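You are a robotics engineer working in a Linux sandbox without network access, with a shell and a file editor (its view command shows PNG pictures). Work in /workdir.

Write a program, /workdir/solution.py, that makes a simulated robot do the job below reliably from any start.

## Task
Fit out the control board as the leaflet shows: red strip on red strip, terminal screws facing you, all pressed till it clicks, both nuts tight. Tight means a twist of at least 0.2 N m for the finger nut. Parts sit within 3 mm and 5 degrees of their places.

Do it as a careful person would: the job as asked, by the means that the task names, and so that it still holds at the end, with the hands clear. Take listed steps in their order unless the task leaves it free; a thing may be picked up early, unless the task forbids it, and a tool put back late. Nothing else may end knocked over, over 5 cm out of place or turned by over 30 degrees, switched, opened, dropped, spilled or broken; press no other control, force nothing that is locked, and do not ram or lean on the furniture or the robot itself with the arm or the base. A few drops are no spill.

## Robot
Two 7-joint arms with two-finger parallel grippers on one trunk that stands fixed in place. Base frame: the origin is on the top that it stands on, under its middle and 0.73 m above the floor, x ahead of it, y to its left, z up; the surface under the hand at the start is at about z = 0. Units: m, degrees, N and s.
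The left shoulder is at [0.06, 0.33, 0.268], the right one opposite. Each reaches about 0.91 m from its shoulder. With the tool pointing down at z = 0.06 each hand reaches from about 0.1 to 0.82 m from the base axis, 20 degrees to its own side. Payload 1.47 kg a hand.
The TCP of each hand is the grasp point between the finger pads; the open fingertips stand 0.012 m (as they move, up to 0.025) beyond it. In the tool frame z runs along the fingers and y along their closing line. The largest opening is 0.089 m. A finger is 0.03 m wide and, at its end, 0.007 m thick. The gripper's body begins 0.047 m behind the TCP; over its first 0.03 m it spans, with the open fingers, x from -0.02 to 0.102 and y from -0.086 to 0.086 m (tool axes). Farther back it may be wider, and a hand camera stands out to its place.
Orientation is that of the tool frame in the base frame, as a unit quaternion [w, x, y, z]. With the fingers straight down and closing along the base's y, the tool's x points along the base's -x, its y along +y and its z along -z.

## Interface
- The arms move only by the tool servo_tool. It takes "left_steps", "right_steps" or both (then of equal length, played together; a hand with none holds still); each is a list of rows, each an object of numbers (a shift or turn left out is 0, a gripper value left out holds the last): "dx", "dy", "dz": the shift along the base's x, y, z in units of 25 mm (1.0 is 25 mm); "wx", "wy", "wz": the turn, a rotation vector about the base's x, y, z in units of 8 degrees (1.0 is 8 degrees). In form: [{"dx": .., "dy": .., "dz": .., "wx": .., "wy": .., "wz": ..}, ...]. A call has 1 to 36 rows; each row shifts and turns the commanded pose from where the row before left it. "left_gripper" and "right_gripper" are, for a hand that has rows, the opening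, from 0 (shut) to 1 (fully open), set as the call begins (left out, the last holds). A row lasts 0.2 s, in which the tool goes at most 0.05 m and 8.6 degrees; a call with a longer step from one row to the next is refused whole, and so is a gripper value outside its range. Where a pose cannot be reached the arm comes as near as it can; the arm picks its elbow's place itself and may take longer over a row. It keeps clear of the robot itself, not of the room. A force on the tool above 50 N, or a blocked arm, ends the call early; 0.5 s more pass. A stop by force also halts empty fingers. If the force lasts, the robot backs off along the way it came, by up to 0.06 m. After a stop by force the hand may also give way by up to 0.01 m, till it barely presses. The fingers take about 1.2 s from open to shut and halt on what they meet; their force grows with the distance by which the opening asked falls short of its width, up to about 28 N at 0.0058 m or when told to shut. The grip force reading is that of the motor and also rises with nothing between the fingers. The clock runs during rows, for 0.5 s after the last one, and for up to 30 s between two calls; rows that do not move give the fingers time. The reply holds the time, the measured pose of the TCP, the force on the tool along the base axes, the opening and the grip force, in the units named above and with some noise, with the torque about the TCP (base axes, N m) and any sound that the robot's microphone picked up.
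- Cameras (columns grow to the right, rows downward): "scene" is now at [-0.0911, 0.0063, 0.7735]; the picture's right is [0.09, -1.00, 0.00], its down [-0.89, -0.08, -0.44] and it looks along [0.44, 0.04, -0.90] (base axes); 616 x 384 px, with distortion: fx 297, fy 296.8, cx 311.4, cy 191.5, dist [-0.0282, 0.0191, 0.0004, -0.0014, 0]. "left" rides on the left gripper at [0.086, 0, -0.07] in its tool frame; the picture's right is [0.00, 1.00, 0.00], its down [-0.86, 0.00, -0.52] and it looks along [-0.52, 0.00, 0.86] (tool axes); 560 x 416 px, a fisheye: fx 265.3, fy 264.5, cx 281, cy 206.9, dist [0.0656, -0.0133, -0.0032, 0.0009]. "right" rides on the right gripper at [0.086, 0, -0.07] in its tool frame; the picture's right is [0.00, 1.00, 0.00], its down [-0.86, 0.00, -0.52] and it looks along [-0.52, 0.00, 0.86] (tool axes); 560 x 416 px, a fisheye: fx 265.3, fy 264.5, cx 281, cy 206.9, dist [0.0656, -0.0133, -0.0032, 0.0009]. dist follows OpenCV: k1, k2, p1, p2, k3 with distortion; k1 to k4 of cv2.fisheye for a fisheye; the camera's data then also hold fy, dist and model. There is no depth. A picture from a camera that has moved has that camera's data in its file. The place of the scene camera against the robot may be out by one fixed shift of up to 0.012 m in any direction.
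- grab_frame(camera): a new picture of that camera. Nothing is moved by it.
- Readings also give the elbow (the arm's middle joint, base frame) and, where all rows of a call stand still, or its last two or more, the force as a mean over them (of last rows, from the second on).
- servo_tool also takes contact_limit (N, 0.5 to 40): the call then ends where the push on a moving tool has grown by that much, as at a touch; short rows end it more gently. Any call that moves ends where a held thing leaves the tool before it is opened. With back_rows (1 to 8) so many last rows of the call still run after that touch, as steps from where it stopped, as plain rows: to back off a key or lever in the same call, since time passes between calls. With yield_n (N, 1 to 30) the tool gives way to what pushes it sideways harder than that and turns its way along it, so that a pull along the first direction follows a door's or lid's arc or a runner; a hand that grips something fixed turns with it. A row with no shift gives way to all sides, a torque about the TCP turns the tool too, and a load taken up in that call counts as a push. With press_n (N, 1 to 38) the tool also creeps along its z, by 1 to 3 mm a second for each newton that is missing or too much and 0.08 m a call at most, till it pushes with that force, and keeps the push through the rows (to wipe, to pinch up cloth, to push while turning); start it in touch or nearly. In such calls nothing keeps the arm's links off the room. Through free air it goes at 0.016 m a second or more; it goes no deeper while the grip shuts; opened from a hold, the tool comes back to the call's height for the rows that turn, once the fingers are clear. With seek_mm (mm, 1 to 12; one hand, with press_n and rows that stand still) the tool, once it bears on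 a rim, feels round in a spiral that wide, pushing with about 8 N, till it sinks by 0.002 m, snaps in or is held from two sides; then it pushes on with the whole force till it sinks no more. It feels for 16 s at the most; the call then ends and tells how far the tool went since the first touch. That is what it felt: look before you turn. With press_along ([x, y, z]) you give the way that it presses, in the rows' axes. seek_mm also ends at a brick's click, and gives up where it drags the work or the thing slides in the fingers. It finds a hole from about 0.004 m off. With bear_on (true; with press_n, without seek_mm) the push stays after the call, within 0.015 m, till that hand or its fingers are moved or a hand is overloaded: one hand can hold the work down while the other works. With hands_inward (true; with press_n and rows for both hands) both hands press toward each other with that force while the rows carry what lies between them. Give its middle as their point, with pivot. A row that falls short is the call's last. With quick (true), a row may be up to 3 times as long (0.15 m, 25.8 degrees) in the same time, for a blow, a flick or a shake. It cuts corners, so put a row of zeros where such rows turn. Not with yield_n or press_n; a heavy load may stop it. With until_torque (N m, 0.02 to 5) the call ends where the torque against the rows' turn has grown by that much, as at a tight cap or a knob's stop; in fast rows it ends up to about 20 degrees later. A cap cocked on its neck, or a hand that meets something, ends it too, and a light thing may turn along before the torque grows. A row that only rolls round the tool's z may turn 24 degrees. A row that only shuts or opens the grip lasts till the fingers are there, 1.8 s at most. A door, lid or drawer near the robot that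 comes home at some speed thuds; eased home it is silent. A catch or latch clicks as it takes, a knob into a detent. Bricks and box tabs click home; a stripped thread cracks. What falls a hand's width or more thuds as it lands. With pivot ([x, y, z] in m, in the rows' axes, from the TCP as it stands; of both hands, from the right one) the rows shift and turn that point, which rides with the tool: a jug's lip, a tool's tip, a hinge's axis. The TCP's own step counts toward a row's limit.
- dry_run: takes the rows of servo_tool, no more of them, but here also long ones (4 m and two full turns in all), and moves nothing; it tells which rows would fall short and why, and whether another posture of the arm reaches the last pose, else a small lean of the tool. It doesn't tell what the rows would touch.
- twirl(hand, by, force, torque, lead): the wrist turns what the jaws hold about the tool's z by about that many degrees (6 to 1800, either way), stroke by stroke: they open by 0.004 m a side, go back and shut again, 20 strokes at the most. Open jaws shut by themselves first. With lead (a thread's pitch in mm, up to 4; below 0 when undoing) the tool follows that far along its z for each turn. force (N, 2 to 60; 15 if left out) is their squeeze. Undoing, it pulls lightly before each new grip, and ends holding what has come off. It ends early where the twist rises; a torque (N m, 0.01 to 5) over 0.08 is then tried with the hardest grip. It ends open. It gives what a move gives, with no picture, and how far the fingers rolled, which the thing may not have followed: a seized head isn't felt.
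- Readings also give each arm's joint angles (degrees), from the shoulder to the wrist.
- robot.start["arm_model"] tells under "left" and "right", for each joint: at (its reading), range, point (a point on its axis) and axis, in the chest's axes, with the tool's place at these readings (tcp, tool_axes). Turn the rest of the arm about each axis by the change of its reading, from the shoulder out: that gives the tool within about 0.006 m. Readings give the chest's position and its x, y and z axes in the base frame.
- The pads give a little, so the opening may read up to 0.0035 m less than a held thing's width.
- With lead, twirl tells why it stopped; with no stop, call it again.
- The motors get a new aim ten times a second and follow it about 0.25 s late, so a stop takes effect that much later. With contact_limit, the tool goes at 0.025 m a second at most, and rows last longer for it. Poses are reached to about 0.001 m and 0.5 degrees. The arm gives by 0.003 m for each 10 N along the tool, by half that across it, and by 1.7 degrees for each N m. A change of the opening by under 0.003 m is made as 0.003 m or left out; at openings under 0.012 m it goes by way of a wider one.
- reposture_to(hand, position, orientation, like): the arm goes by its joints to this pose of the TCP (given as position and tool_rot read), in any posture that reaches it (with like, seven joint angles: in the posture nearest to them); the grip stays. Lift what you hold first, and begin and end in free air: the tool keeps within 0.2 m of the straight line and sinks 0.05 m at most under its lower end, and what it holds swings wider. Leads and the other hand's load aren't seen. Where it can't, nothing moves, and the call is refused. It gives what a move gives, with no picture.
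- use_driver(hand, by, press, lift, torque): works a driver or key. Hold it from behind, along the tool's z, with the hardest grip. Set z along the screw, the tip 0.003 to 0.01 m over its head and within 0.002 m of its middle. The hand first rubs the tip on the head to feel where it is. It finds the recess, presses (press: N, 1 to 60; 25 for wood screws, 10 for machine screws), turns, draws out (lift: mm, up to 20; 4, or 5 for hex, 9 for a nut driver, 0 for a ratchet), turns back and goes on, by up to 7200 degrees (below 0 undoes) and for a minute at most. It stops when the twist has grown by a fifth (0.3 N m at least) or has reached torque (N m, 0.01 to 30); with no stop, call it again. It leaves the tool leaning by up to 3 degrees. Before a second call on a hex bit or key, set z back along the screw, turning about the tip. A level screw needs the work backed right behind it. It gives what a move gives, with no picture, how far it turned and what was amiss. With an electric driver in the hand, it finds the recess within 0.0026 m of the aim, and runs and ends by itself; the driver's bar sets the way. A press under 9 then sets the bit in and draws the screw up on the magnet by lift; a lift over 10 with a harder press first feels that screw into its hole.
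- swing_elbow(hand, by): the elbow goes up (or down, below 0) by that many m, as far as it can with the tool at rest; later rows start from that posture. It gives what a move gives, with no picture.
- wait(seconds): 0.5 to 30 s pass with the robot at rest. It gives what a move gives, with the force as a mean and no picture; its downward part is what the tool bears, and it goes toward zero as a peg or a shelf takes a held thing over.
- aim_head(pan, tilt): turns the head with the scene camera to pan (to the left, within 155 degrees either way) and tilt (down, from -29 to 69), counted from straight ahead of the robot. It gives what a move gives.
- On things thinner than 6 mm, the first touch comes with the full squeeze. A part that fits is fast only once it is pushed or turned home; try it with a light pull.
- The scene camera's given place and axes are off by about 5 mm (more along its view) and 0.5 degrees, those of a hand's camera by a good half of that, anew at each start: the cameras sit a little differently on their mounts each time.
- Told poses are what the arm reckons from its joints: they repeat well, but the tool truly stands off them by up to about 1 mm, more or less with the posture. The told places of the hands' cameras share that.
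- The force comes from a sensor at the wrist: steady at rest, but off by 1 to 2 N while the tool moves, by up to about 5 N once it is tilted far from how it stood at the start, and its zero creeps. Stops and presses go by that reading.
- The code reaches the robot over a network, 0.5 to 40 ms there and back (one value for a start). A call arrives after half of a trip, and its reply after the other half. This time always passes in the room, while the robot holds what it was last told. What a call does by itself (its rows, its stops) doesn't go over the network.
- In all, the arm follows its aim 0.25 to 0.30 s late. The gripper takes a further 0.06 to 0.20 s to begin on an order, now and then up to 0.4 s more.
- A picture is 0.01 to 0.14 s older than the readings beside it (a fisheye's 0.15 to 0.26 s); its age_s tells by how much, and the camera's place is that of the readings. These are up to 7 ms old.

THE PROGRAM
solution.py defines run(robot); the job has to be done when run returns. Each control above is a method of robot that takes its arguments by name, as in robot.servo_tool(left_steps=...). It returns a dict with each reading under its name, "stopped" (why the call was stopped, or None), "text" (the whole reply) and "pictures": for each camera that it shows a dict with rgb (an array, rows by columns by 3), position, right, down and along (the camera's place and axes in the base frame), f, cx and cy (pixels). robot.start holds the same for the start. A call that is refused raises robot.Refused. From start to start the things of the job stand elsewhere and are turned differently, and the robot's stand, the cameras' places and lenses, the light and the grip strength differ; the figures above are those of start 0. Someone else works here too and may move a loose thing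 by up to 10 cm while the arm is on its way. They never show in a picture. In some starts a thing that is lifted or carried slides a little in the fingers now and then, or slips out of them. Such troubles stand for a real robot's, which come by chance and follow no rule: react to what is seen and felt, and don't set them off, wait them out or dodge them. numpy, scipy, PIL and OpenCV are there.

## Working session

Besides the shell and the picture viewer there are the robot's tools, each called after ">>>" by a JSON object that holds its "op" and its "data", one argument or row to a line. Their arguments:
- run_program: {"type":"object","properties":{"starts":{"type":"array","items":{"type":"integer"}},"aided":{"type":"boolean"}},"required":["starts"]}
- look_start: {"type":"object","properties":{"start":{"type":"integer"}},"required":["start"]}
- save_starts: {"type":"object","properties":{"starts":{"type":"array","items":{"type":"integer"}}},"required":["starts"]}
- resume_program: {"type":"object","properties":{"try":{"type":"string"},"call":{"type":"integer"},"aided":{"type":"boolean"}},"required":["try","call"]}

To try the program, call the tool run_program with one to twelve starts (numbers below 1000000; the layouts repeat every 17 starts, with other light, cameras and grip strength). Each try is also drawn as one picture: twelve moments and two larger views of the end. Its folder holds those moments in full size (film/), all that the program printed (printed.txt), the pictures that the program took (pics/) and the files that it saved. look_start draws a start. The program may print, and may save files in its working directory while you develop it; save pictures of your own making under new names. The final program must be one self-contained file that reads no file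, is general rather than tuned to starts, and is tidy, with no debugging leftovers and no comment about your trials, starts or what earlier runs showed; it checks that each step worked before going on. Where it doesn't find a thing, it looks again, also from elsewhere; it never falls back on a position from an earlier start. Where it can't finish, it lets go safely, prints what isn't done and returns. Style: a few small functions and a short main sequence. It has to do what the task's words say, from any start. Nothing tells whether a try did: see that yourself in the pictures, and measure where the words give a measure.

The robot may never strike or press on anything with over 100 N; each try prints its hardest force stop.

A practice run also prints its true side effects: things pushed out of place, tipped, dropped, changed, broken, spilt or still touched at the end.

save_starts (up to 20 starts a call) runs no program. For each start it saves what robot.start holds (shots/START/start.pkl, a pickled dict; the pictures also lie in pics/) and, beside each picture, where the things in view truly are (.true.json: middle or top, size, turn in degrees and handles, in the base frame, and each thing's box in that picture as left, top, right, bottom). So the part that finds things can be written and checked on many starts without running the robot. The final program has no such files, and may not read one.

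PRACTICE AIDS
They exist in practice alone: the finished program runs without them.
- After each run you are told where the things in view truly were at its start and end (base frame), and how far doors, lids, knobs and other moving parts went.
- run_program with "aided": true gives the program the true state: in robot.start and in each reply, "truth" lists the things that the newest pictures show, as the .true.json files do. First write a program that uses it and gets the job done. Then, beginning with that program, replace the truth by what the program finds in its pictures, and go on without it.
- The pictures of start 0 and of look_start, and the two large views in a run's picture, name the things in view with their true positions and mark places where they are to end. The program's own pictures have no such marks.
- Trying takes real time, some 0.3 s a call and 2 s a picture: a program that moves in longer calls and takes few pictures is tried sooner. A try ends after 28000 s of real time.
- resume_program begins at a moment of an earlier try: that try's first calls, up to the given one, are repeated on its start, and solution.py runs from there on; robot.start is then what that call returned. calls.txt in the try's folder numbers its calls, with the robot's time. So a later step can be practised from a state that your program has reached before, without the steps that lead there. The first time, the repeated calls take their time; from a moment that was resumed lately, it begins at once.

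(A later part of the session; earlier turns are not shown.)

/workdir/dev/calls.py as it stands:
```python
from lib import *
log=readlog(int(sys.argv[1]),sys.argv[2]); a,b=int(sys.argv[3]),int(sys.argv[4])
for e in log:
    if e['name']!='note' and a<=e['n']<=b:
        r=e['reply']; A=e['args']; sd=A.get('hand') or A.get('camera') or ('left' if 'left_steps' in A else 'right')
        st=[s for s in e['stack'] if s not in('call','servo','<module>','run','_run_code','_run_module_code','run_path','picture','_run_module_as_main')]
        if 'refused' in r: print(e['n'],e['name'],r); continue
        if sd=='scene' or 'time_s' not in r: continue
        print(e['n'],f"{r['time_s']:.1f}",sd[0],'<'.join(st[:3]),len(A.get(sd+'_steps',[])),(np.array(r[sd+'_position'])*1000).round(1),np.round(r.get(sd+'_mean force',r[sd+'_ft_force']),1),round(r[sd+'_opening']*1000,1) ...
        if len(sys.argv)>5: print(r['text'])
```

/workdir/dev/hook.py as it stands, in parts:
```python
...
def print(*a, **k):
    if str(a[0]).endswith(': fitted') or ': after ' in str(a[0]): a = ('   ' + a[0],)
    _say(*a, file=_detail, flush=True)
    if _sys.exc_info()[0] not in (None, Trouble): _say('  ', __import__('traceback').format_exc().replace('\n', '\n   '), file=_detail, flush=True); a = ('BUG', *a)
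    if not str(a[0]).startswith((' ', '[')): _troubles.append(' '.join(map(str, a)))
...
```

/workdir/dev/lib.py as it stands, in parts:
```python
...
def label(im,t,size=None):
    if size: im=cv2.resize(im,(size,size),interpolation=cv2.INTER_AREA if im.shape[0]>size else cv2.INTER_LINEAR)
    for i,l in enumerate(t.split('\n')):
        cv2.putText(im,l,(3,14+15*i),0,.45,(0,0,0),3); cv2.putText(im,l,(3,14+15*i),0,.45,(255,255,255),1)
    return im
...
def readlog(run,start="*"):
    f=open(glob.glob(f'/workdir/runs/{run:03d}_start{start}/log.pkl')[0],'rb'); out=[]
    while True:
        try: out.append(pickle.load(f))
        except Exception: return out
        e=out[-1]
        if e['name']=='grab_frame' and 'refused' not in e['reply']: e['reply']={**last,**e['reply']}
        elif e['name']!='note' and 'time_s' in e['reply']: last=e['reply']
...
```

```bash
cd /workdir/dev; export OMP_NUM_THREADS=1 OPENBLAS_NUM_THREADS=1; ls ../runs/028_start112/pics | tail -60 | tr '\n' ' '; cat lib.py | head -120; python calls.py 028 112 299 299 x; python calls.py 028 112 362 366 x | cut -c1-250
```

```text
522_right.json 522_right.png 525_right.json 525_right.png 528_right.json 528_right.png 531_right.json 531_right.png 534_left.json 534_left.png 539_right.json 539_right.png 553_left.json 553_left.png 556_left.json 556_left.png 559_left.json 559_left.png 562_left.json 562_left.png 565_left.json 565_left.png 569_right.json 569_right.png 572_right.json 572_right.png 575_right.json 575_right.png 579_right.json 579_right.png 582_right.json 582_right.png 585_left.json 585_left.png 590_right.json 590_right.png 604_left.json 604_left.png 607_left.json 607_left.png 610_left.json 610_left.png 613_left.json 613_left.png 616_left.json 616_left.png 620_right.json 620_right.png 623_right.json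 623_right.png 626_right.json 626_right.png 629_right.json 629_right.png 632_right.json 632_right.png 635_left.json 635_left.png 641_right.json 641_right.png import pickle,time,glob,os,sys,json
for _f in sorted(glob.glob('/workdir/dev/src/*.py')): exec(compile(open(_f).read(),_f,'exec'))
np.set_printoptions(precision=3,suppress=True,linewidth=200); cv2.setNumThreads(1)
class FakeRobot:
    Refused=Exception
    def __init__(s,start): s.start=start
def fake(s=0):
    link=Link(FakeRobot(pickle.load(open(f'/workdir/shots/{s}/start.pkl','rb')))); t=Terrain(); L,R=Arm(link,'left',t),Arm(link,'right',t); L.other,R.other=R,L; return L,R
def overlay(P,items,scale=4,edges=True):
    im=np.clip(cv2.resize(P.rgb*(.5+.5*P.usable[...,None]).astype(np.float32),None,fx=scale,fy=scale,interpolation=cv2.INTER_CUBIC),0,255); im=(255*(im/255)**.8).astype(np.uint8)[:,:,::-1].copy()
    if edges and items:
        t=P.render(items,scale)[0]; e=(t!=np.roll(t,1,0))|(t!=np.roll(t,1,1)); im[e]=(im[e]*.35+np.array([255,255,0])*.65)
    return im
def label(im,t,size=None):
    if size: im=cv2.resize(im,(size,size),interpolation=cv2.INTER_AREA if im.shape[0]>size else cv2.INTER_LINEAR)
    for i,l in enumerate(t.split('\n')):
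        cv2.putText(im,l,(3,14+15*i),0,.45,(0,0,0),3); cv2.putText(im,l,(3,14+15*i),0,.45,(255,255,255),1)
    return im
def tile(ims,out,cols,size=None):
    size=size or max(i.shape[0] for i in ims); ims=[cv2.resize(i,(size,size),interpolation=cv2.INTER_AREA if i.shape[0]>size else cv2.INTER_LINEAR) for i in ims]
    while len(ims)%cols: ims.append(ims[0]*0)
    cv2.imwrite('/workdir/v/'+out,np.vstack([np.hstack(ims[i:i+cols]) for i in range(0,len(ims),cols)]))
def readlog(run,start="*"):
    f=open(glob.glob(f'/workdir/runs/{run:03d}_start{start}/log.pkl')[0],'rb'); out=[]
    while True:
        try: out.append(pickle.load(f))
        except Exception: return out
        e=out[-1]
        if e['name']=='grab_frame' and 'refused' not in e['reply']: e['reply']={**last,**e['reply']}
        elif e['name']!='note' and 'time_s' in e['reply']: last=e['reply']
def toview(e,eye=None):
    cam=e['args']['camera']; p=dict(e['reply']['pictures'][cam]); p['rgb']=cv2.imdecode(p['rgb'],1); r=e['reply']
    camera=pose(Rotation.from_matrix(np.c_[p['right'],p['down'],p['along']]).as_matrix(),p['position'])
    if cam=='scene': v=View(p,camera)
    else:
        tool=pose((camera@inv(CAMERA_MOUNT))[:3,:3],r[cam+'_position']); v=View(p,tool@(CAMERA_MOUNT if eye is None else eye[cam]),tool,r[cam+'_opening'])
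    v.side=cam; v.truth=r.get('truth'); v.raw=p['rgb']; v.read=r; v.tag=e['tag']; return v
def frames(log,tag=None): return [e for e in log if e['name']=='grab_frame' and (tag is None or e['tag']==tag)]
def calib(run,st):
    f=f'/workdir/v/cal_{run}_{st}.pkl'
    if os.path.exists(f): return pickle.load(open(f,'rb'))
    log=readlog(run,st); board=[e for e in log if e['name']=='note' and e['what']=='board'][0]['data']['pose']; eye={}
    for sd in ('right','left'):
        V=[toview(e) for e in frames(log,'cal') if e['args']['camera']==sd]; t=time.time()
        eye[sd],board=calibrate(V,board); print(st,sd,offset(pose(),eye[sd]@inv(CAMERA_MOUNT)),board[:2,3]*1000,round(bearing(board[:,0]),2),round(time.time()-t))
    pickle.dump((eye,board),open(f,'wb')); return eye,board
NAMES={'blue motor driver':BLUE_DRIVER,'gold motor driver':GOLD_DRIVER,'radio module':RADIO,'ten amp fuse':FUSES[0],'fifteen amp fuse':FUSES[1],'twenty amp fuse':FUSES[2],'terminal block':TERMINAL,'bridge pillar':PILLAR,'fan bridge':BRIDGE,'finger nut':NUT}
RUNS=[(8,3),(8,5),(8,12)]+[(9,s) for s in (1,2,4,7,9,10,13,14,15)]
def offline(run,st,mapit=True):
    eye,board=calib(run,st); log=readlog(run,st); b=Bench(FakeRobot(log[0]['reply'])); b.board=board; b.fitted=[(BOARD,pose())]; b.redraw(); b.log=log; b.eye=eye
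    for a in b.arms:
        a.eye=eye[a.side]; j=a.posture(a.home); r=b.link.readings; r[a.side+'_joint angles']=j; r[a.side+'_position']=a.home[:3,3]; r[a.side+'_tool_rot']=np.roll(Rotation.from_matrix(a.home[:3,:3]).as_quat(),1)
    b.views=[toview(e,eye) for e in frames(log,'survey')]
    b.truth={}
    for v in b.views:
        for t in v.truth or []: b.truth[t['name'],tuple(t['centre'])]=t
    b.truth=list(b.truth.values())
    if mapit: find_tray(b); map_strange(b); map_loose(b,b.views)
    return b
def truepose(t):
    kind=NAMES[t['name']]; y=t['yaw']
    r,a={BLUE_DRIVER:(0,90),GOLD_DRIVER:(0,90),RADIO:(0,90),BRIDGE:(0,90),TERMINAL:(0,90)}.get(kind,(0,-90))
    pl=kind.resting(kind.rests[r],y+a); return shift(*(np.array(t['centre'])-carry(pl,kind.shape.middle))[:2],.004*(t['centre'][2]-carry(pl,kind.shape.middle)[2]>.003))@pl
def seat_of(b,kind):
    x,y,z={BLUE_DRIVER:(34,42,12.3),GOLD_DRIVER:(34,-70,12.3),RADIO:(-6,-42,12.3),TERMINAL:(-40,-42,10.5),PILLAR:(34,96,14.4),BRIDGE:(34,0,40.4),NUT:(34,-96,44.2)}.get(kind,(-36,46,12.4))
    return b.board@shift(x*MM,y*MM,z*MM)
KN={k.name:k for k in KINDS}
def gauge_cases(run,st):
    log=readlog(run,st); out=[]
    for i,e in enumerate(log):
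        if e['name']=='note' and e['what']=='gauge':
            d=e['data']; fr=[x for x in log[i-2:i] if x['name']=='grab_frame']
            if len(fr)<2: continue
            tool=d['hands'][0][0]; c=carry(tool@d['grip'],KN[d['kind']].shape.middle)
            T=[t for x in fr for t in x['reply'].get('truth') or [] if norm(np.array(t['centre'])-c)<.015]
            out.append(dict(id=f'{run}:{st}:{e["n"]}',frames=fr,truth=T[0] if T else None,second='gauge' in [x.get('what') for x in log[i-10:i]],**d))
    return out
import zlib
class Halt(BaseException): pass
class Replayer:
    class Refused(Exception): pass
    def __init__(s,log,n,until):
        s.E={e['n']:e for e in log if e['name']!='note'}; s.n=n; s.until=until; s.start=s.reply(max(k for k in s.E if k<=n and 'time_s' in s.E[k]['reply']))
    def reply(s,n):
        r=dict(s.E[n]['reply']); r['pictures']={k:{**p,'rgb':cv2.imdecode(p['rgb'],1)} for k,p in r.get('pictures',{}).items()}; return r
    def __getattr__(s,name):
        def call(**a):
            s.n+=1
            if s.n>s.until or s.n not in s.E or s.E[s.n]['name']!=name: raise Halt(f'{s.n} {name} {s.E.get(s.n,{}).get("name")}')
            if 'refused' in s.E[s.n]['reply']: raise s.Refused(s.E[s.n]['reply']['refused'])
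            return s.reply(s.n)
        return call
_NAMED = {**{k.name: k for k in KINDS}, **{k.name + '.s': k.shape for k in KINDS}, 'BOARD': BOARD, 'TRAY': TRAY}
def at_step(run,st,k,until=10**9,log=None):
    """bench at the checkpoint before step k, with a robot that replays the log"""
    folder=f'/workdir/runs/{run:03d}_start{st}'; d=pickle.loads(zlib.decompress(open(f'{folder}/cp_s{k}.pkl','rb').read())); log=log or readlog(run,st)
    b=Bench(Replayer(log,d['n'],until)); b.log=log
    b.board,b.visited,b.misses=d['board'],d['visited'],d['misses']
    b.fitted,b.scenery=([(_NAMED[s],p) for s,p in d[x]] for x in('fitted','scenery')); b.parts=[Part(_NAMED[x],p) for x,p in d['parts']]
    b.redraw(); b.terrain.set_strange(d['strange']); b.terrain.loose=d['loose']
    for a,(eye,load) in zip(b.arms,d['arms']): a.eye=eye
    if 'rng' in d: b.chance.bit_generator.state=d['rng']
    for a,aim in zip(b.arms,d.get('aims',())): a.aim=aim
    for v in pickle.loads(zlib.decompress(open(f'{folder}/{d["views"]}','rb').read())):
        w=View.__new__(View); w.__dict__.update(v); w.rgb=w.rgb.astype(np.float32); b.views.append(w)
    return b
def goto(b,n):
    r=b.link.robot; r.n=n; b.link.readings=r.reply(max(k for k in r.E if k<=n and 'time_s' in r.E[k]['reply']))
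    for a in b.arms: a.aim=a.tool
def locals_of(name):
    tb=sys.exc_info()[2]; out=None
    while tb:
        if tb.tb_frame.f_code.co_name==name: out=tb.tb_frame.f_locals
        tb=tb.tb_next
    return out
def terrain_pic(b,out,marks=()):
    t=b.terrain; im=np.uint8(np.dstack([np.clip(t.known*4000,0,255),t.loose*255,np.clip(t.strange*1500,0,255)]))
    for p in marks: c=t.cells(np.asarray(p)); cv2.circle(im,(int(c[1]),int(c[0])),6,(255,255,255),2)
    cv2.imwrite('/workdir/v/'+out,cv2.resize(im[::-1,::-1][150:,100:-100],None,fx=.7,fy=.7,interpolation=cv2.INTER_AREA))
299 563.2 r move<take<take 3 [142.5 134.   35.1] [ 0.1  0.1 -1.5] 39.9 stopped in row 3 (right hand): the force 
time_s: 563.2
left_position: [0.2703, 0.5796, 0.3302]
left_tool_rot: [-0.002, 0.906, 0.423, 0.0]
left_ft_force: [0.3, -0.7, 0.8]
left_wrist_torque: [0.11, 0.04, 0.0]
left_opening: 0.0888
left_grip_force: 0.0
left_joint angles: [-50.8, -29.8, 0.8, 127.9, 0.2, 81.8, -0.1]
left_elbow: [-0.0031, 0.252, 0.5479]
right_position: [0.1425, 0.134, 0.0351]
right_tool_rot: [-0.002, -0.078, 0.997, 0.003]
right_ft_force: [0.1, 0.1, -1.5]
right_wrist_torque: [0.0, -0.05, -0.02]
right_opening: 0.0399
right_grip_force: 27.3
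right_joint angles: [80.1, 18.8, -0.3, 128.6, 0.7, 32.3, -109.7]
right_elbow: [0.0851, -0.1881, 0.528]
right joints allow a turn about the tool's z of: [310.0, -110.0]
chest position: [-0.0002, 0.0002, 0.2679]
chest axes: [[1.0, 0.0, 0.0], [0.0, 1.0, 0.0], [0.0, 0.0, 1.0]]
head pan, tilt: [-0.1, 60.1]
stopped in row 3 (right hand): the force on the tool changed by as much as was asked; the commanded pose now lies on the row's line, as far along as the tool got
362 688.4 r set_opening<squeeze<take 1 [141.1 133.9  29.9] [0.1 0.7 0.6] 39.9  
time_s: 688.4
left_position: [0.2703, 0.5798, 0.3299]
left_tool_rot: [-0.001, 0.906, 0.423, 0.0]
left_ft_force: [0.2, -0.7, 0.8]
left_mean force: [0.32, -0.75, 0.79]
left_wrist_torque: [0.12, 0.04, -0.01]
left_opening: 0.0888
left_grip_force: 0.0
left_joint angles: [-50.8, -29.7, 0.7, 127.8, 0.3, 81.9, -0.1]
left_elbow: [-0.0019, 0.2532, 0.5489]
right_position: [0.1411, 0.1339, 0.0299]
right_tool_rot: [0.0, -0.079, 0.997, -0.001]
right_ft_force: [0.2, 1.0, 0.9]
right_mean force: [0.12, 0.73, 0.57]
right_wrist_torque: [-0.01, -0.09, 0.06]
right_opening: 0.0399
right_grip_force: 27.8
right_joint angles: [81.0, 19.7, -0.9, 128.2, 0.5, 32.2, -109.4]
right_elbow: [0.084, -0.1841, 0.5261]
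right joints allow a turn about the tool's z of: [310.0, -110.0]
chest position: [-0.0002, 0.0002, 0.2679]
chest axes: [[1.0, 0.0, 0.0], [0.0, 1.0, 0.0], [0.0, 0.0, 1.0]]
head pan, tilt: [-0.1, 60.1]
363 689.7 r move<take<take 4 [141.3 133.5  35.8] [ 1.5  1.3 -7.7] 40.3  
time_s: 689.7
left_position: [0.2703, 0.5798, 0.3299]
left_tool_rot: [-0.001, 0.906, 0.423, 0.0]
left_ft_force: [0.4, -0.8, 0.8]
left_wrist_torque: [0.13, 0.06, 0.0]
left_opening: 0.0888
left_grip_force: 0.0
left_joint angles: [-50.8, -29.7, 0.7, 127.8, 0.3, 81.9, -0.1]
left_elbow: [-0.0019, 0.2532, 0.5489]
right_position: [0.1413, 0.1335, 0.0358]
right_tool_rot: [-0.005, -0.08, 0.997, 0.0]
right_ft_force: [1.5, 1.3, -7.7]
right_wrist_torque: [0.05, 0.3, 0.13]
right_opening: 0.0403
right_grip_force: 28.0
right_joint angles: [80.3, 18.9, -0.4, 128.2, 1.2, 33.1, -110.2]
right_elbow: [0.0851, -0.1881, 0.528]
right joints allow a turn about the tool's z of: [310.0, -110.0]
chest position: [-0.0002, 0.0002, 0.2679]
chest axes: [[1.0, 0.0, 0.0], [0.0, 1.0, 0.0], [0.0, 0.0, 1.0]]
head pan, tilt: [-0.1, 60.1]
364 690.9 r move<glide<take 4 [141.4 134.2  71.1] [0.2 0.3 0.2] 0.0 stopped in row 4 (right hand): the held  
time_s: 690.9
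left_position: [0.2703, 0.5798, 0.3299]
left_tool_rot: [-0.001, 0.906, 0.423, 0.0]
left_ft_force: [0.4, -0.8, 0.9]
left_wrist_torque: [0.12, 0.06, 0.0]
left_opening: 0.0888
left_grip_force: 0.1
left_joint angles: [-50.8, -29.7, 0.7, 127.8, 0.3, 81.9, -0.1]
left_elbow: [-0.0019, 0.2532, 0.5489]
right_position: [0.1414, 0.1342, 0.0711]
right_tool_rot: [0.0, -0.078, 0.997, -0.001]
right_ft_force: [0.2, 0.3, 0.2]
right_wrist_torque: [-0.04, 0.03, 0.01]
right_opening: 0.0
right_grip_force: 17.3
right_joint angles: [80.4, 14.2, -0.3, 127.5, 0.1, 38.4, -109.0]
right_elbow: [0.0809, -0.2091, 0.539]
right joints allow a turn about the tool's z of: [310.0, -70.0]
chest position: [-0.0002, 0.0002, 0.2679]
chest axes: [[1.0, 0.0, 0.0], [0.0, 1.0, 0.0], [0.0, 0.0, 1.0]]
head pan, tilt: [-0.1, 60.1]
stopped in row 4 (right hand): the held thing left the tool; the commanded pose is now the measured one
365 692.0 r move<retreating<__exit__ 3 [141.5 134.2  69.6] [0.  0.6 0.3] 0.0  
time_s: 692.0
left_position: [0.2703, 0.5798, 0.3299]
left_tool_rot: [-0.001, 0.906, 0.423, 0.0]
left_ft_force: [0.5, -0.7, 0.8]
left_mean force: [0.3, -0.76, 0.79]
left_wrist_torque: [0.11, 0.07, 0.0]
left_opening: 0.0888
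left_grip_force: 0.1
left_joint angles: [-50.8, -29.7, 0.7, 127.8, 0.3, 81.9, -0.1]
left_elbow: [-0.0019, 0.2532, 0.5489]
right_position: [0.1415, 0.1342, 0.0696]
right_tool_rot: [0.0, -0.078, 0.997, -0.002]
right_ft_force: [0.2, 0.4, 0.4]
right_mean force: [0.0, 0.55, 0.34]
right_wrist_torque: [-0.06, 0.02, 0.02]
right_opening: 0.0
right_grip_force: 16.8
right_joint angles: [80.4, 14.4, -0.3, 127.5, 0.1, 38.3, -109.0]
right_elbow: [0.0807, -0.208, 0.539]
right joints allow a turn about the tool's z of: [310.0, -70.0]
chest position: [-0.0002, 0.0002, 0.2679]
chest axes: [[1.0, 0.0, 0.0], [0.0, 1.0, 0.0], [0.0, 0.0, 1.0]]
head pan, tilt: [-0.1, 60.1]
366 693.6 r empty_hands<persist<g 0 [141.5 134.2  69.6] [0.  0.5 0.3] 0.0  
time_s: 693.6
left_position: [0.2703, 0.5798, 0.3299]
left_tool_rot: [-0.001, 0.906, 0.423, 0.0]
left_ft_force: [0.4, -0.7, 0.8]
left_mean force: [0.32, -0.73, 0.82]
left_wrist_torque: [0.12, 0.06, 0.0]
left_opening: 0.0888
left_grip_force: 0.0
left_joint angles: [-50.8, -29.7, 0.7, 127.8, 0.3, 81.9, -0.1]
left_elbow: [-0.0019, 0.2532, 0.5489]
right_position: [0.1415, 0.1342, 0.0696]
right_tool_rot: [0.0, -0.078, 0.997, -0.002]
right_ft_force: [0.2, 0.6, 0.2]
right_mean force: [0.05, 0.53, 0.32]
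right_wrist_torque: [-0.08, 0.02, 0.02]
right_opening: 0.0
right_grip_force: 17.4
right_joint angles: [80.4, 14.4, -0.3, 127.5, 0.1, 38.3, -109.0]
right_elbow: [0.0807, -0.208, 0.539]
chest position: [-0.0002, 0.0002, 0.2679]
chest axes: [[1.0, 0.0, 0.0], [0.0, 1.0, 0.0], [0.0, 0.0, 1.0]]
head pan, tilt: [-0.1, 60.1]
```

```bash
cd /workdir/dev; cat src/b_models.py | sed -n 1,206p
```

```text
# ---------------------------------------------------------------- the kit
# A part's frame lies in the middle of its foot, with the axes that it has when fitted. The board's
# frame lies under its middle, x away from the robot and y to the left.

PCB_TOP, SOCKET_TOP, RAIL_TOP, STUD_TOP = 10.4, 18.4, 14.4, 52.6
DRIVER_SOCKETS = [(34, y) for y in (70, 42, 14, -14, -42, -70)]
RADIO_SOCKET = (-6, -42)
FUSE_SOCKETS = [(-36, y) for y in (72, 46, 20)]
TERMINAL_SOCKETS = [(-40, y) for y in (-14, -42, -70)]
STUDS = [(34, 96), (34, -96)]


def board_shape():
    def header(x, y, row):
        return (walls('red', 21.8, 4.4, 1.25, PCB_TOP, SOCKET_TOP, x, y + row)
                + walls('black', 21.8, 4.4, 1.25, PCB_TOP, SOCKET_TOP, x, y - row)
                + [box('black', 21.8, 2 * row - 4.4, PCB_TOP, SOCKET_TOP, x, y)])

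    solids = [box('purple', 138, 211.5, 0, 6.8), box('pcb', 127, 178, 6.8, PCB_TOP),
              box('metal', 12, 14, PCB_TOP, 15.9, -2.2, 79), box('black', 16, 16, PCB_TOP, 11.9, -3.4, 24.2),
              box('black', 7, 9, PCB_TOP, 11.9, -3.9, 51.3), *header(*RADIO_SOCKET, 8.89)]
    for side, stud in zip((1, -1), STUDS):
        solids += [box('purple', 132, 17, 6.8, RAIL_TOP, 0, side * 97.5),
                   box('purple', 2.5, 178, 6.8, 12.5, side * 64.7),
                   rod('metal', 5.4, RAIL_TOP, STUD_TOP, *stud, sides=8)]
    for (x, y), label in zip(DRIVER_SOCKETS, ['blue'] * 4 + ['gold'] * 2):
        solids += [*header(x, y, 6.35), rod('white', 6.7, 16.3, 16.6, 53.9, y, sides=8),
                   box(label, 6.5, 16, PCB_TOP, PCB_TOP + 0.1, 17.3, y)]
    for (x, y), label in zip(FUSE_SOCKETS, ('red', 'blue', 'yellow')):
        solids += [*walls('black', 21, 7.6, 2.2, PCB_TOP, 18.9, x, y),
                   box(label, 8.6, 18.2, PCB_TOP, PCB_TOP + 0.1, -53.9, y)]
    for x, y in TERMINAL_SOCKETS:
        solids += walls('green', 11, 18, 1.6, PCB_TOP, SOCKET_TOP, x, y)
    return Shape(solids)


def tray_shape():
    """The grey plate with empty pockets that lies beside the board."""
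    return Shape([box('grey', 89, 145, 0, 4)] + [wall for y in (-50, 0, 50) for wall in (
        walls('grey', 21, 7.6, 2.2, 4, 12, -25, y) + walls('grey', 11, 18, 1.6, 4, 12, 28, y))])


def module_solids(row, material):
    solids = [box(material, 20.2, 2 * row - 2.4, 8.2, 10.3)]
    for side, strip in ((1, 'red'), (-1, 'black')):
        solids += [box(strip, 20.2, 2.4, 6.1, 10.3, 0, side * row)]
        solids += [box('pin', 0.7, 0.7, 0, 10.6, 2.54 * x, side * row) for x in np.arange(-3.5, 4)]
    return solids


def driver_shape(colour):
    fins = [box(colour, 1.25, 10.1, 12.4, 23, 2.57 * x) for x in np.arange(-2.5, 3)]
    return Shape(module_solids(6.35, 'black') + [box(colour, 14.1, 10.1, 10.3, 12.4)] + fins)


def radio_shape():
    return Shape(module_solids(8.89, 'blue') + [box('metal', 13.3, 12.9, 10.3, 13.6, -2.2)])


def fuse_shape(colour):
    return Shape([box(colour, 18.3, 4, 6.5, 17), box(colour, 19, 5.1, 17, 18.9)]
                 + [box('metal', 5, 0.7, 0, 6.5, x) for x in (-4.6, 4.6)])


def terminal_shape():
    screws = [rod('metal', 4.6, 0, 6.3, -15.3, y, sides=8).moved(turn(Y, 90) @ turn(X, 180)) for y in (-3.9, 3.9)]
    holes = [box('black', 4.4, 4.4, 20.6, 20.7, -0.4, y) for y in (-3.9, 3.9)]
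    return Shape([box('green', 12.3, 15, 7.9, 20.6), box('green', 6.7, 14.1, 0, 7.9)] + screws + holes)


def pillar_shape():
    return Shape([rod('orange', 14, 0, 26), rod('hole', 6.9, -0.05, 26.05)])


def nut_shape():
    return Shape([rod('black', 25.7, 5, 13.2), rod('black', 14, 0, 5), rod('hole', 6.4, -0.05, 13.25)])


def bridge_shape():
    corner = np.array([[22, 100.7], [20.4, 104.4], [16.7, 106]])
    outline = np.vstack([corner, corner[::-1] * [-1, 1], -corner, corner[::-1] * [1, -1]])
    fans = [solid for y in (-41, 0, 41) for solid in (rod('black', 35, -0.05, 3.8, 0, y),
                                                      box('black', 40.2, 40.2, 3.8, 13.1, 0, y),
                                                      rod('white', 12.3, 13.1, 13.5, 0, y))]
    holes = [rod('hole', 7.3, -0.05, 3.9, 0, y) for _, y in STUDS]
    return Shape([prism('grey', outline, 0, 3.8), *fans, *holes], rim=10)


@dataclass(eq=False)
class Kind:
    name: str
    shape: Shape
    colour: str   # the material by which it is spotted
    rests: list   # the turns from upright in which it lies still, the commonest first
    twins: list   # the turns round its z that leave it as it was
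    holds: list   # how it may be held to be fitted: the axis along which the fingers close, the fingertips' height

    def resting(self, rest, yaw=0):
        """Its pose when it lies on z = 0 with its middle over the origin."""
        turned = turn(Z, yaw) @ rest
        return shift(*-carry(turned, self.shape.middle)[:2], -carry(turned, self.shape.corners)[:, 2].min()) @ turned

    def points(self):
        return np.vstack([solid.points(max(MM, self.shape.radius / 35)) for solid in self.shape.solids])

    def grips(self):
        """Its poses in the tool frame, with the widths there, in which it can be fitted."""
        grips = []
        for (axis, height), side in itertools.product(self.holds, (1, -1)):
            held = self.points[self.points[:, 2] > height * MM] @ axis
            place = axis * (held.max() + held.min()) / 2 + Z * (height * MM + fingertip(np.ptp(held)))
            grips.append((inv(pose(np.c_[side * np.cross(Z, axis), side * axis, -Z], place)), np.ptp(held)))
        return grips


UPRIGHT, OVERTURNED, HALF_TURN = pose(), turn(X, 180), turn(Z, 180)
ROUND = [turn(Z, angle) for angle in range(0, 360, 30)]
BOARD, TRAY = board_shape(), tray_shape()
BLUE_DRIVER, GOLD_DRIVER = (
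    Kind(f'{colour} driver', driver_shape(colour), colour,
         [turn(X, 102), turn(X, -102), UPRIGHT, OVERTURNED, turn(Y, 103), turn(Y, -103)], [UPRIGHT], [(Y, 13)])
    for colour in ('blue', 'gold'))
RADIO = Kind('radio module', radio_shape(), 'blue',
             [UPRIGHT, OVERTURNED, turn(X, 80), turn(X, -80), turn(Y, 80), turn(Y, -80)], [UPRIGHT],
             [(X, 7), (Y, 7), (X, 11), (Y, 11)])
FUSES = [Kind(f'{amps} A fuse', fuse_shape(colour), colour, [turn(X, 88), turn(Y, 88), OVERTURNED],
              [UPRIGHT, HALF_TURN], [(Y, 13)]) for amps, colour in ((10, 'red'), (15, 'blue'), (20, 'yellow'))]
TERMINAL = Kind('terminal block', terminal_shape(), 'green',
                [turn(Y, -90), turn(Y, 90), turn(X, 90), turn(X, -90), UPRIGHT, OVERTURNED], [UPRIGHT],
                [(X, 14), (Y, 14)])
PILLAR = Kind('pillar', pillar_shape(), 'orange', [UPRIGHT, turn(X, 90)], ROUND, [(X, 14)])
BRIDGE = Kind('fan bridge', bridge_shape(), 'grey', [UPRIGHT, OVERTURNED], [UPRIGHT, HALF_TURN], [(X, 5.5)])
NUT = Kind('finger nut', nut_shape(), 'black', [UPRIGHT, OVERTURNED, turn(X, 90), turn(X, 40)], ROUND,
           [(X, 4), (X, 9.5)])
KINDS = [BLUE_DRIVER, GOLD_DRIVER, RADIO, *FUSES, TERMINAL, PILLAR, BRIDGE, NUT]


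@dataclass(eq=False)
class Part:
    kind: Kind
    pose: np.ndarray
    score: float = 0.0  # how much of the pictures (mm2) it explains
    match: float = 0.0  # how well (0 to 1) it and its surroundings look

    def lies_like(self, other):
        return self.kind is other.kind and any(norm(offset(self.pose @ twin, other.pose)[3:]) < 35
                                               for twin in self.kind.twins)

    @property
    def middle(self):
        return carry(self.pose, self.kind.shape.middle)

    @property
    def item(self):
        return self.kind.shape, self.pose


# ---------------------------------------------------------------- the gripper (tool frame)

FULL_OPENING = 0.0888
CAMERA_MOUNT = shift(0.086, 0, -0.07) @ turn(Y, -31.15) @ turn(Z, 90)
PALM = [box('white', 50, 130, -70, -47), box('white', 76, 130, -140, -70), box('black', 65, 50, -110, -47, 72),
        box('black', 40, 50, -130, -72, -50), rod('white', 88, -300, -140, sides=8)]


def fingertip(opening):
    """How far the fingertips stand beyond the TCP; they swing forward as they shut."""
    return math.sqrt(0.055 ** 2 - (opening / 2 - 0.00894) ** 2) - 0.03004


@functools.lru_cache(maxsize=64)
def finger_shape(opening):
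    end, gap = fingertip(opening) / MM, opening / MM / 2
    return Shape([box('black', width, outer - inner, end - back, end - front, 0, side * (gap + (inner + outer) / 2))
                  for side in (-1, 1) for width, inner, outer, front, back in (
                      (30, 0, 6.6, 0, 36), (15, 2, 12.6, 11, 42), (24, 4, 21, 37, 60), (22, 15, 45, 48, 65))])


@functools.lru_cache(maxsize=64)
def finger_points(opening):
    return np.vstack([solid.points(2.5 * MM) for solid in finger_shape(opening).solids])


def hands_clash(one, one_opening, other, other_opening):
    """Whether two grippers at these poses would touch."""
    hands = (one, round(one_opening, 3)), (other, round(other_opening, 3))
    for (tool, opening), (facing, width) in itertools.permutations(hands):
        fingers, palm = (carry(inv(tool) @ facing, points) for points in (finger_points(width), PALM_POINTS))
        for solids, points, margin in ((finger_shape(opening).solids, fingers, 0.3 * MM),
                                       (PALM, np.vstack([fingers, palm]), 6 * MM)):
            if any(((points @ solid.planes[:, :3].T + solid.planes[:, 3]).max(1) < margin).any() for solid in solids):
                return True
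    return False


FINGER_SWEEP = np.vstack([finger_points(opening)[::3] for opening in (0, 0.03, 0.06, FULL_OPENING)])
PALM_POINTS = np.vstack([solid.points(15 * MM) for solid in PALM[:-1]]
                        + [np.linspace(*np.split(PALM[-1].corners, 2), 9).reshape(-1, 3)])
ROBOT_BASE = Shape([rod('grey', 104, 0, 112), box('black', 136, 60, 0, 112)]
                   + [box('black', 130, 44, 0, 280 + 175 * step, -40 - 22 * step) for step in range(4)]
                   + [rod('white', diameter, 0, height, x, y) for y in (-330, 330)
                      for diameter, height, x in ((154, 60, 68), (94, 360, 60))])
```

```bash
cd /workdir/dev; export OMP_NUM_THREADS=1 OPENBLAS_NUM_THREADS=1; cat > t_b112.py <<'E'
from lib import *
log=readlog(28,112)
ims=[]
for n in (141,289,295,306,354,359,582,587):
    e=[x for x in log if x['name']=='grab_frame' and x['n']==n]
    if e:
        e=e[0]; cam=e['args']['camera']; im=cv2.imdecode(e['reply']['pictures'][cam]['rgb'],1)[:,:,::-1]
        T=[t for t in e['reply'].get('truth') or [] if 'bridge' in t['name'] and 'fan' in t['name']]
        print(n,cam,T)
        ims.append(label(im.copy(),f'{n} {cam}'))
while len(ims)%3: ims.append(ims[0]*0)
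cv2.imwrite('/workdir/v/b112.png',np.vstack([np.hstack(ims[i:i+3]) for i in range(0,len(ims),3)]))
E
python t_b112.py
```

```text
141 right [{'name': 'fan bridge', 'centre': [0.099, 0.183, 0.007], 'size': [0.212, 0.044, 0.014], 'yaw': 176.0, 'tilt': 0, 'foot_top_z': [0.0, 0.014]}]
289 left [{'name': 'fan bridge', 'centre': [0.142, 0.135, 0.007], 'size': [0.212, 0.044, 0.014], 'yaw': -171.0, 'tilt': 0, 'foot_top_z': [0.0, 0.014]}]
295 right [{'name': 'fan bridge', 'centre': [0.142, 0.135, 0.007], 'size': [0.212, 0.044, 0.014], 'yaw': -171.0, 'tilt': 0, 'foot_top_z': [0.0, 0.014]}]
306 right [{'name': 'fan bridge', 'centre': [0.141, 0.134, 0.007], 'size': [0.212, 0.044, 0.014], 'yaw': -170.0, 'tilt': 0, 'foot_top_z': [0.0, 0.014]}]
354 left [{'name': 'fan bridge', 'centre': [0.141, 0.134, 0.007], 'size': [0.212, 0.044, 0.014], 'yaw': -171.0, 'tilt': 0, 'foot_top_z': [0.0, 0.014]}]
359 right [{'name': 'fan bridge', 'centre': [0.141, 0.134, 0.007], 'size': [0.212, 0.044, 0.014], 'yaw': -171.0, 'tilt': 0, 'foot_top_z': [0.0, 0.014]}]
582 left [{'name': 'fan bridge', 'centre': [0.149, 0.095, 0.007], 'size': [0.212, 0.044, 0.014], 'yaw': -143.0, 'tilt': 0, 'foot_top_z': [0.0, 0.014]}]
587 right [{'name': 'fan bridge', 'centre': [0.149, 0.095, 0.007], 'size': [0.212, 0.044, 0.014], 'yaw': -143.0, 'tilt': 0, 'foot_top_z': [0.0, 0.014]}]
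```

View /workdir/v/b112.png

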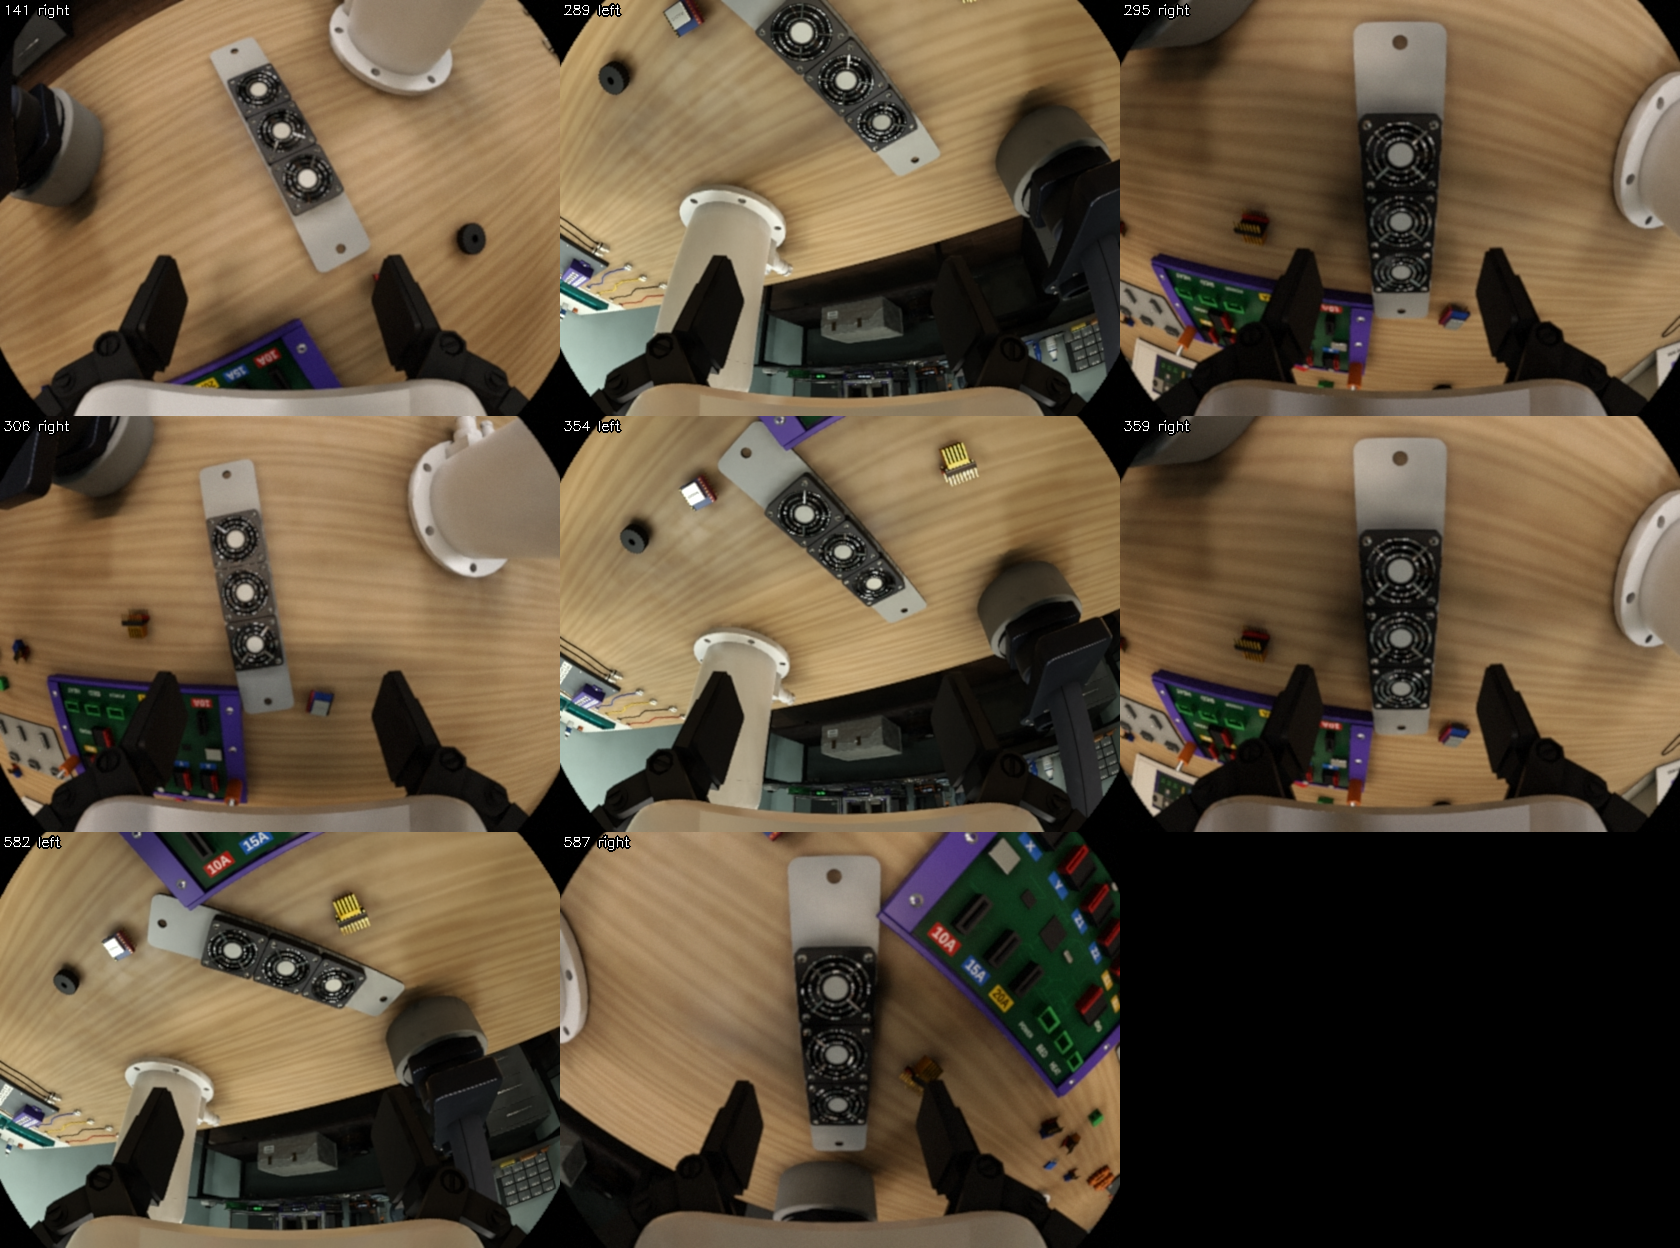

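```bash
cd /workdir/dev; export OMP_NUM_THREADS=1 OPENBLAS_NUM_THREADS=1; for d in ../runs/02[3-8]_start*; do s=${d##*start}; echo "$(basename $d) L$((s%17)): $(grep -E '^   (drag|take) [0-9]+ fan' $d/detail.txt | awk '{printf "%s %s%s %s %s| ", $1,$5,$6,$(NF-3),$(NF-2)}' | cut -c1-250)"; done | sort -t L -k2 -n; grep -c '^   drag' ../runs/02[3-8]*/detail.txt | grep -v ':0'
```

```text
023_start34 L0: 
025_start102 L0: take [341.260. right fit| 
025_start103 L1: take [306.201. right fit| 
026_start18 L1: take [305.202. right fit| take [235.44. right pass| 
023_start19 L2: 
024_start19 L2: take [374.216. right fit| take [428.60. right move| drag [429.61. [429. 61.| drag [441.18. [441. 18.| drag [456.61. [456. 61.| take [455.20. right fit| 
025_start104 L2: take [374.216. right fit| take [251.240. right fit| 
023_start37 L3: 
025_start105 L3: take [249.171. right fit| 
026_start20 L3: take [249.172. right fit| take [216.-34. right pass| 
023_start21 L4: 
024_start21 L4: take [309.327. left fit| 
025_start106 L4: take [309.328. left fit| take [306.323. right fit| 
023_start22 L5: 
025_start107 L5: take [257.342. right fit| take [280.241. right fit| 
026_start22 L5: take [257.341. right fit| drag [414.-38. [414. -38.| drag [402.3. [402. 3.| take [393.43. right pass| 
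023_start23 L6: 
025_start108 L6: take [275.271. right fit| 
026_start23 L6: take [275.271. right fit| take [457.28. left pass| 
023_start24 L7: 
026_start24 L7: take [183.38. left fit| take [242.-58. right pass| 
027_start109 L7: take [184.39. right fit| 
028_start109 L7: take [184.39. right fit| take [183.39. left fit| 
023_start25 L8: 
026_start25 L8: take [292.224. right fit| take [425.60. right move| take [312.225. right fit| 
027_start110 L8: take [291.225. right fit| 
028_start110 L8: take [291.225. right fit| 
026_start26 L9: drag [93. 93. 162.| take [130.140. right fit| take [356.46. left fit| 
027_start111 L9: drag [94. 94. 162.| take [135.150. right fit| 
027_start112 L10: drag [101.182. [101. 182.| drag [138.205. [138. 205.| take [184.206. right move| take [206. left fit| take [326.331. left fit| take [325.451. left fit| take [460.346. left fit| 
028_start112 L10: drag [100.183. [100. 183.| drag [82. 82. 195.| drag [104.157. [104. 157.| take [142.134. right fit| take [141.134. right fit| take [141.134. right fit| take [142.123. right fit| take [142.124. right fit| take [141.123. right fit| take [142.117. right
023_start28 L11: 
026_start28 L11: take [366.216. right fit| take [344.9. left move| take [296.214. left pass| 
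027_start113 L11: take [368.215. right fit| 
026_start29 L12: take [300.70. right fit| take [320.10. left move| take [279.60. left fit| 
027_start114 L12: take [301.70. right fit| 
027_start115 L13: take [161.105. right fit| 
028_start115 L13: take [161.105. right fit| 
027_start116 L14: take [342.209. right fit| 
025_start100 L15: take [196.160. right fit| 
027_start117 L15: take [196.160. right fit| 
025_start101 L16: take [349.242. right fit| take [350.242. right fit| 
../runs/024_start19/detail.txt:3
../runs/024_start21/detail.txt:2
../runs/025_start103/detail.txt:6
../runs/025_start105/detail.txt:1
../runs/026_start20/detail.txt:1
../runs/026_start22/detail.txt:2
../runs/026_start24/detail.txt:2
../runs/026_start26/detail.txt:1
../runs/026_start28/detail.txt:1
../runs/027_start110/detail.txt:1
../runs/027_start111/detail.txt:1
../runs/027_start112/detail.txt:3
../runs/027_start115/detail.txt:1
../runs/028_start112/detail.txt:3
```

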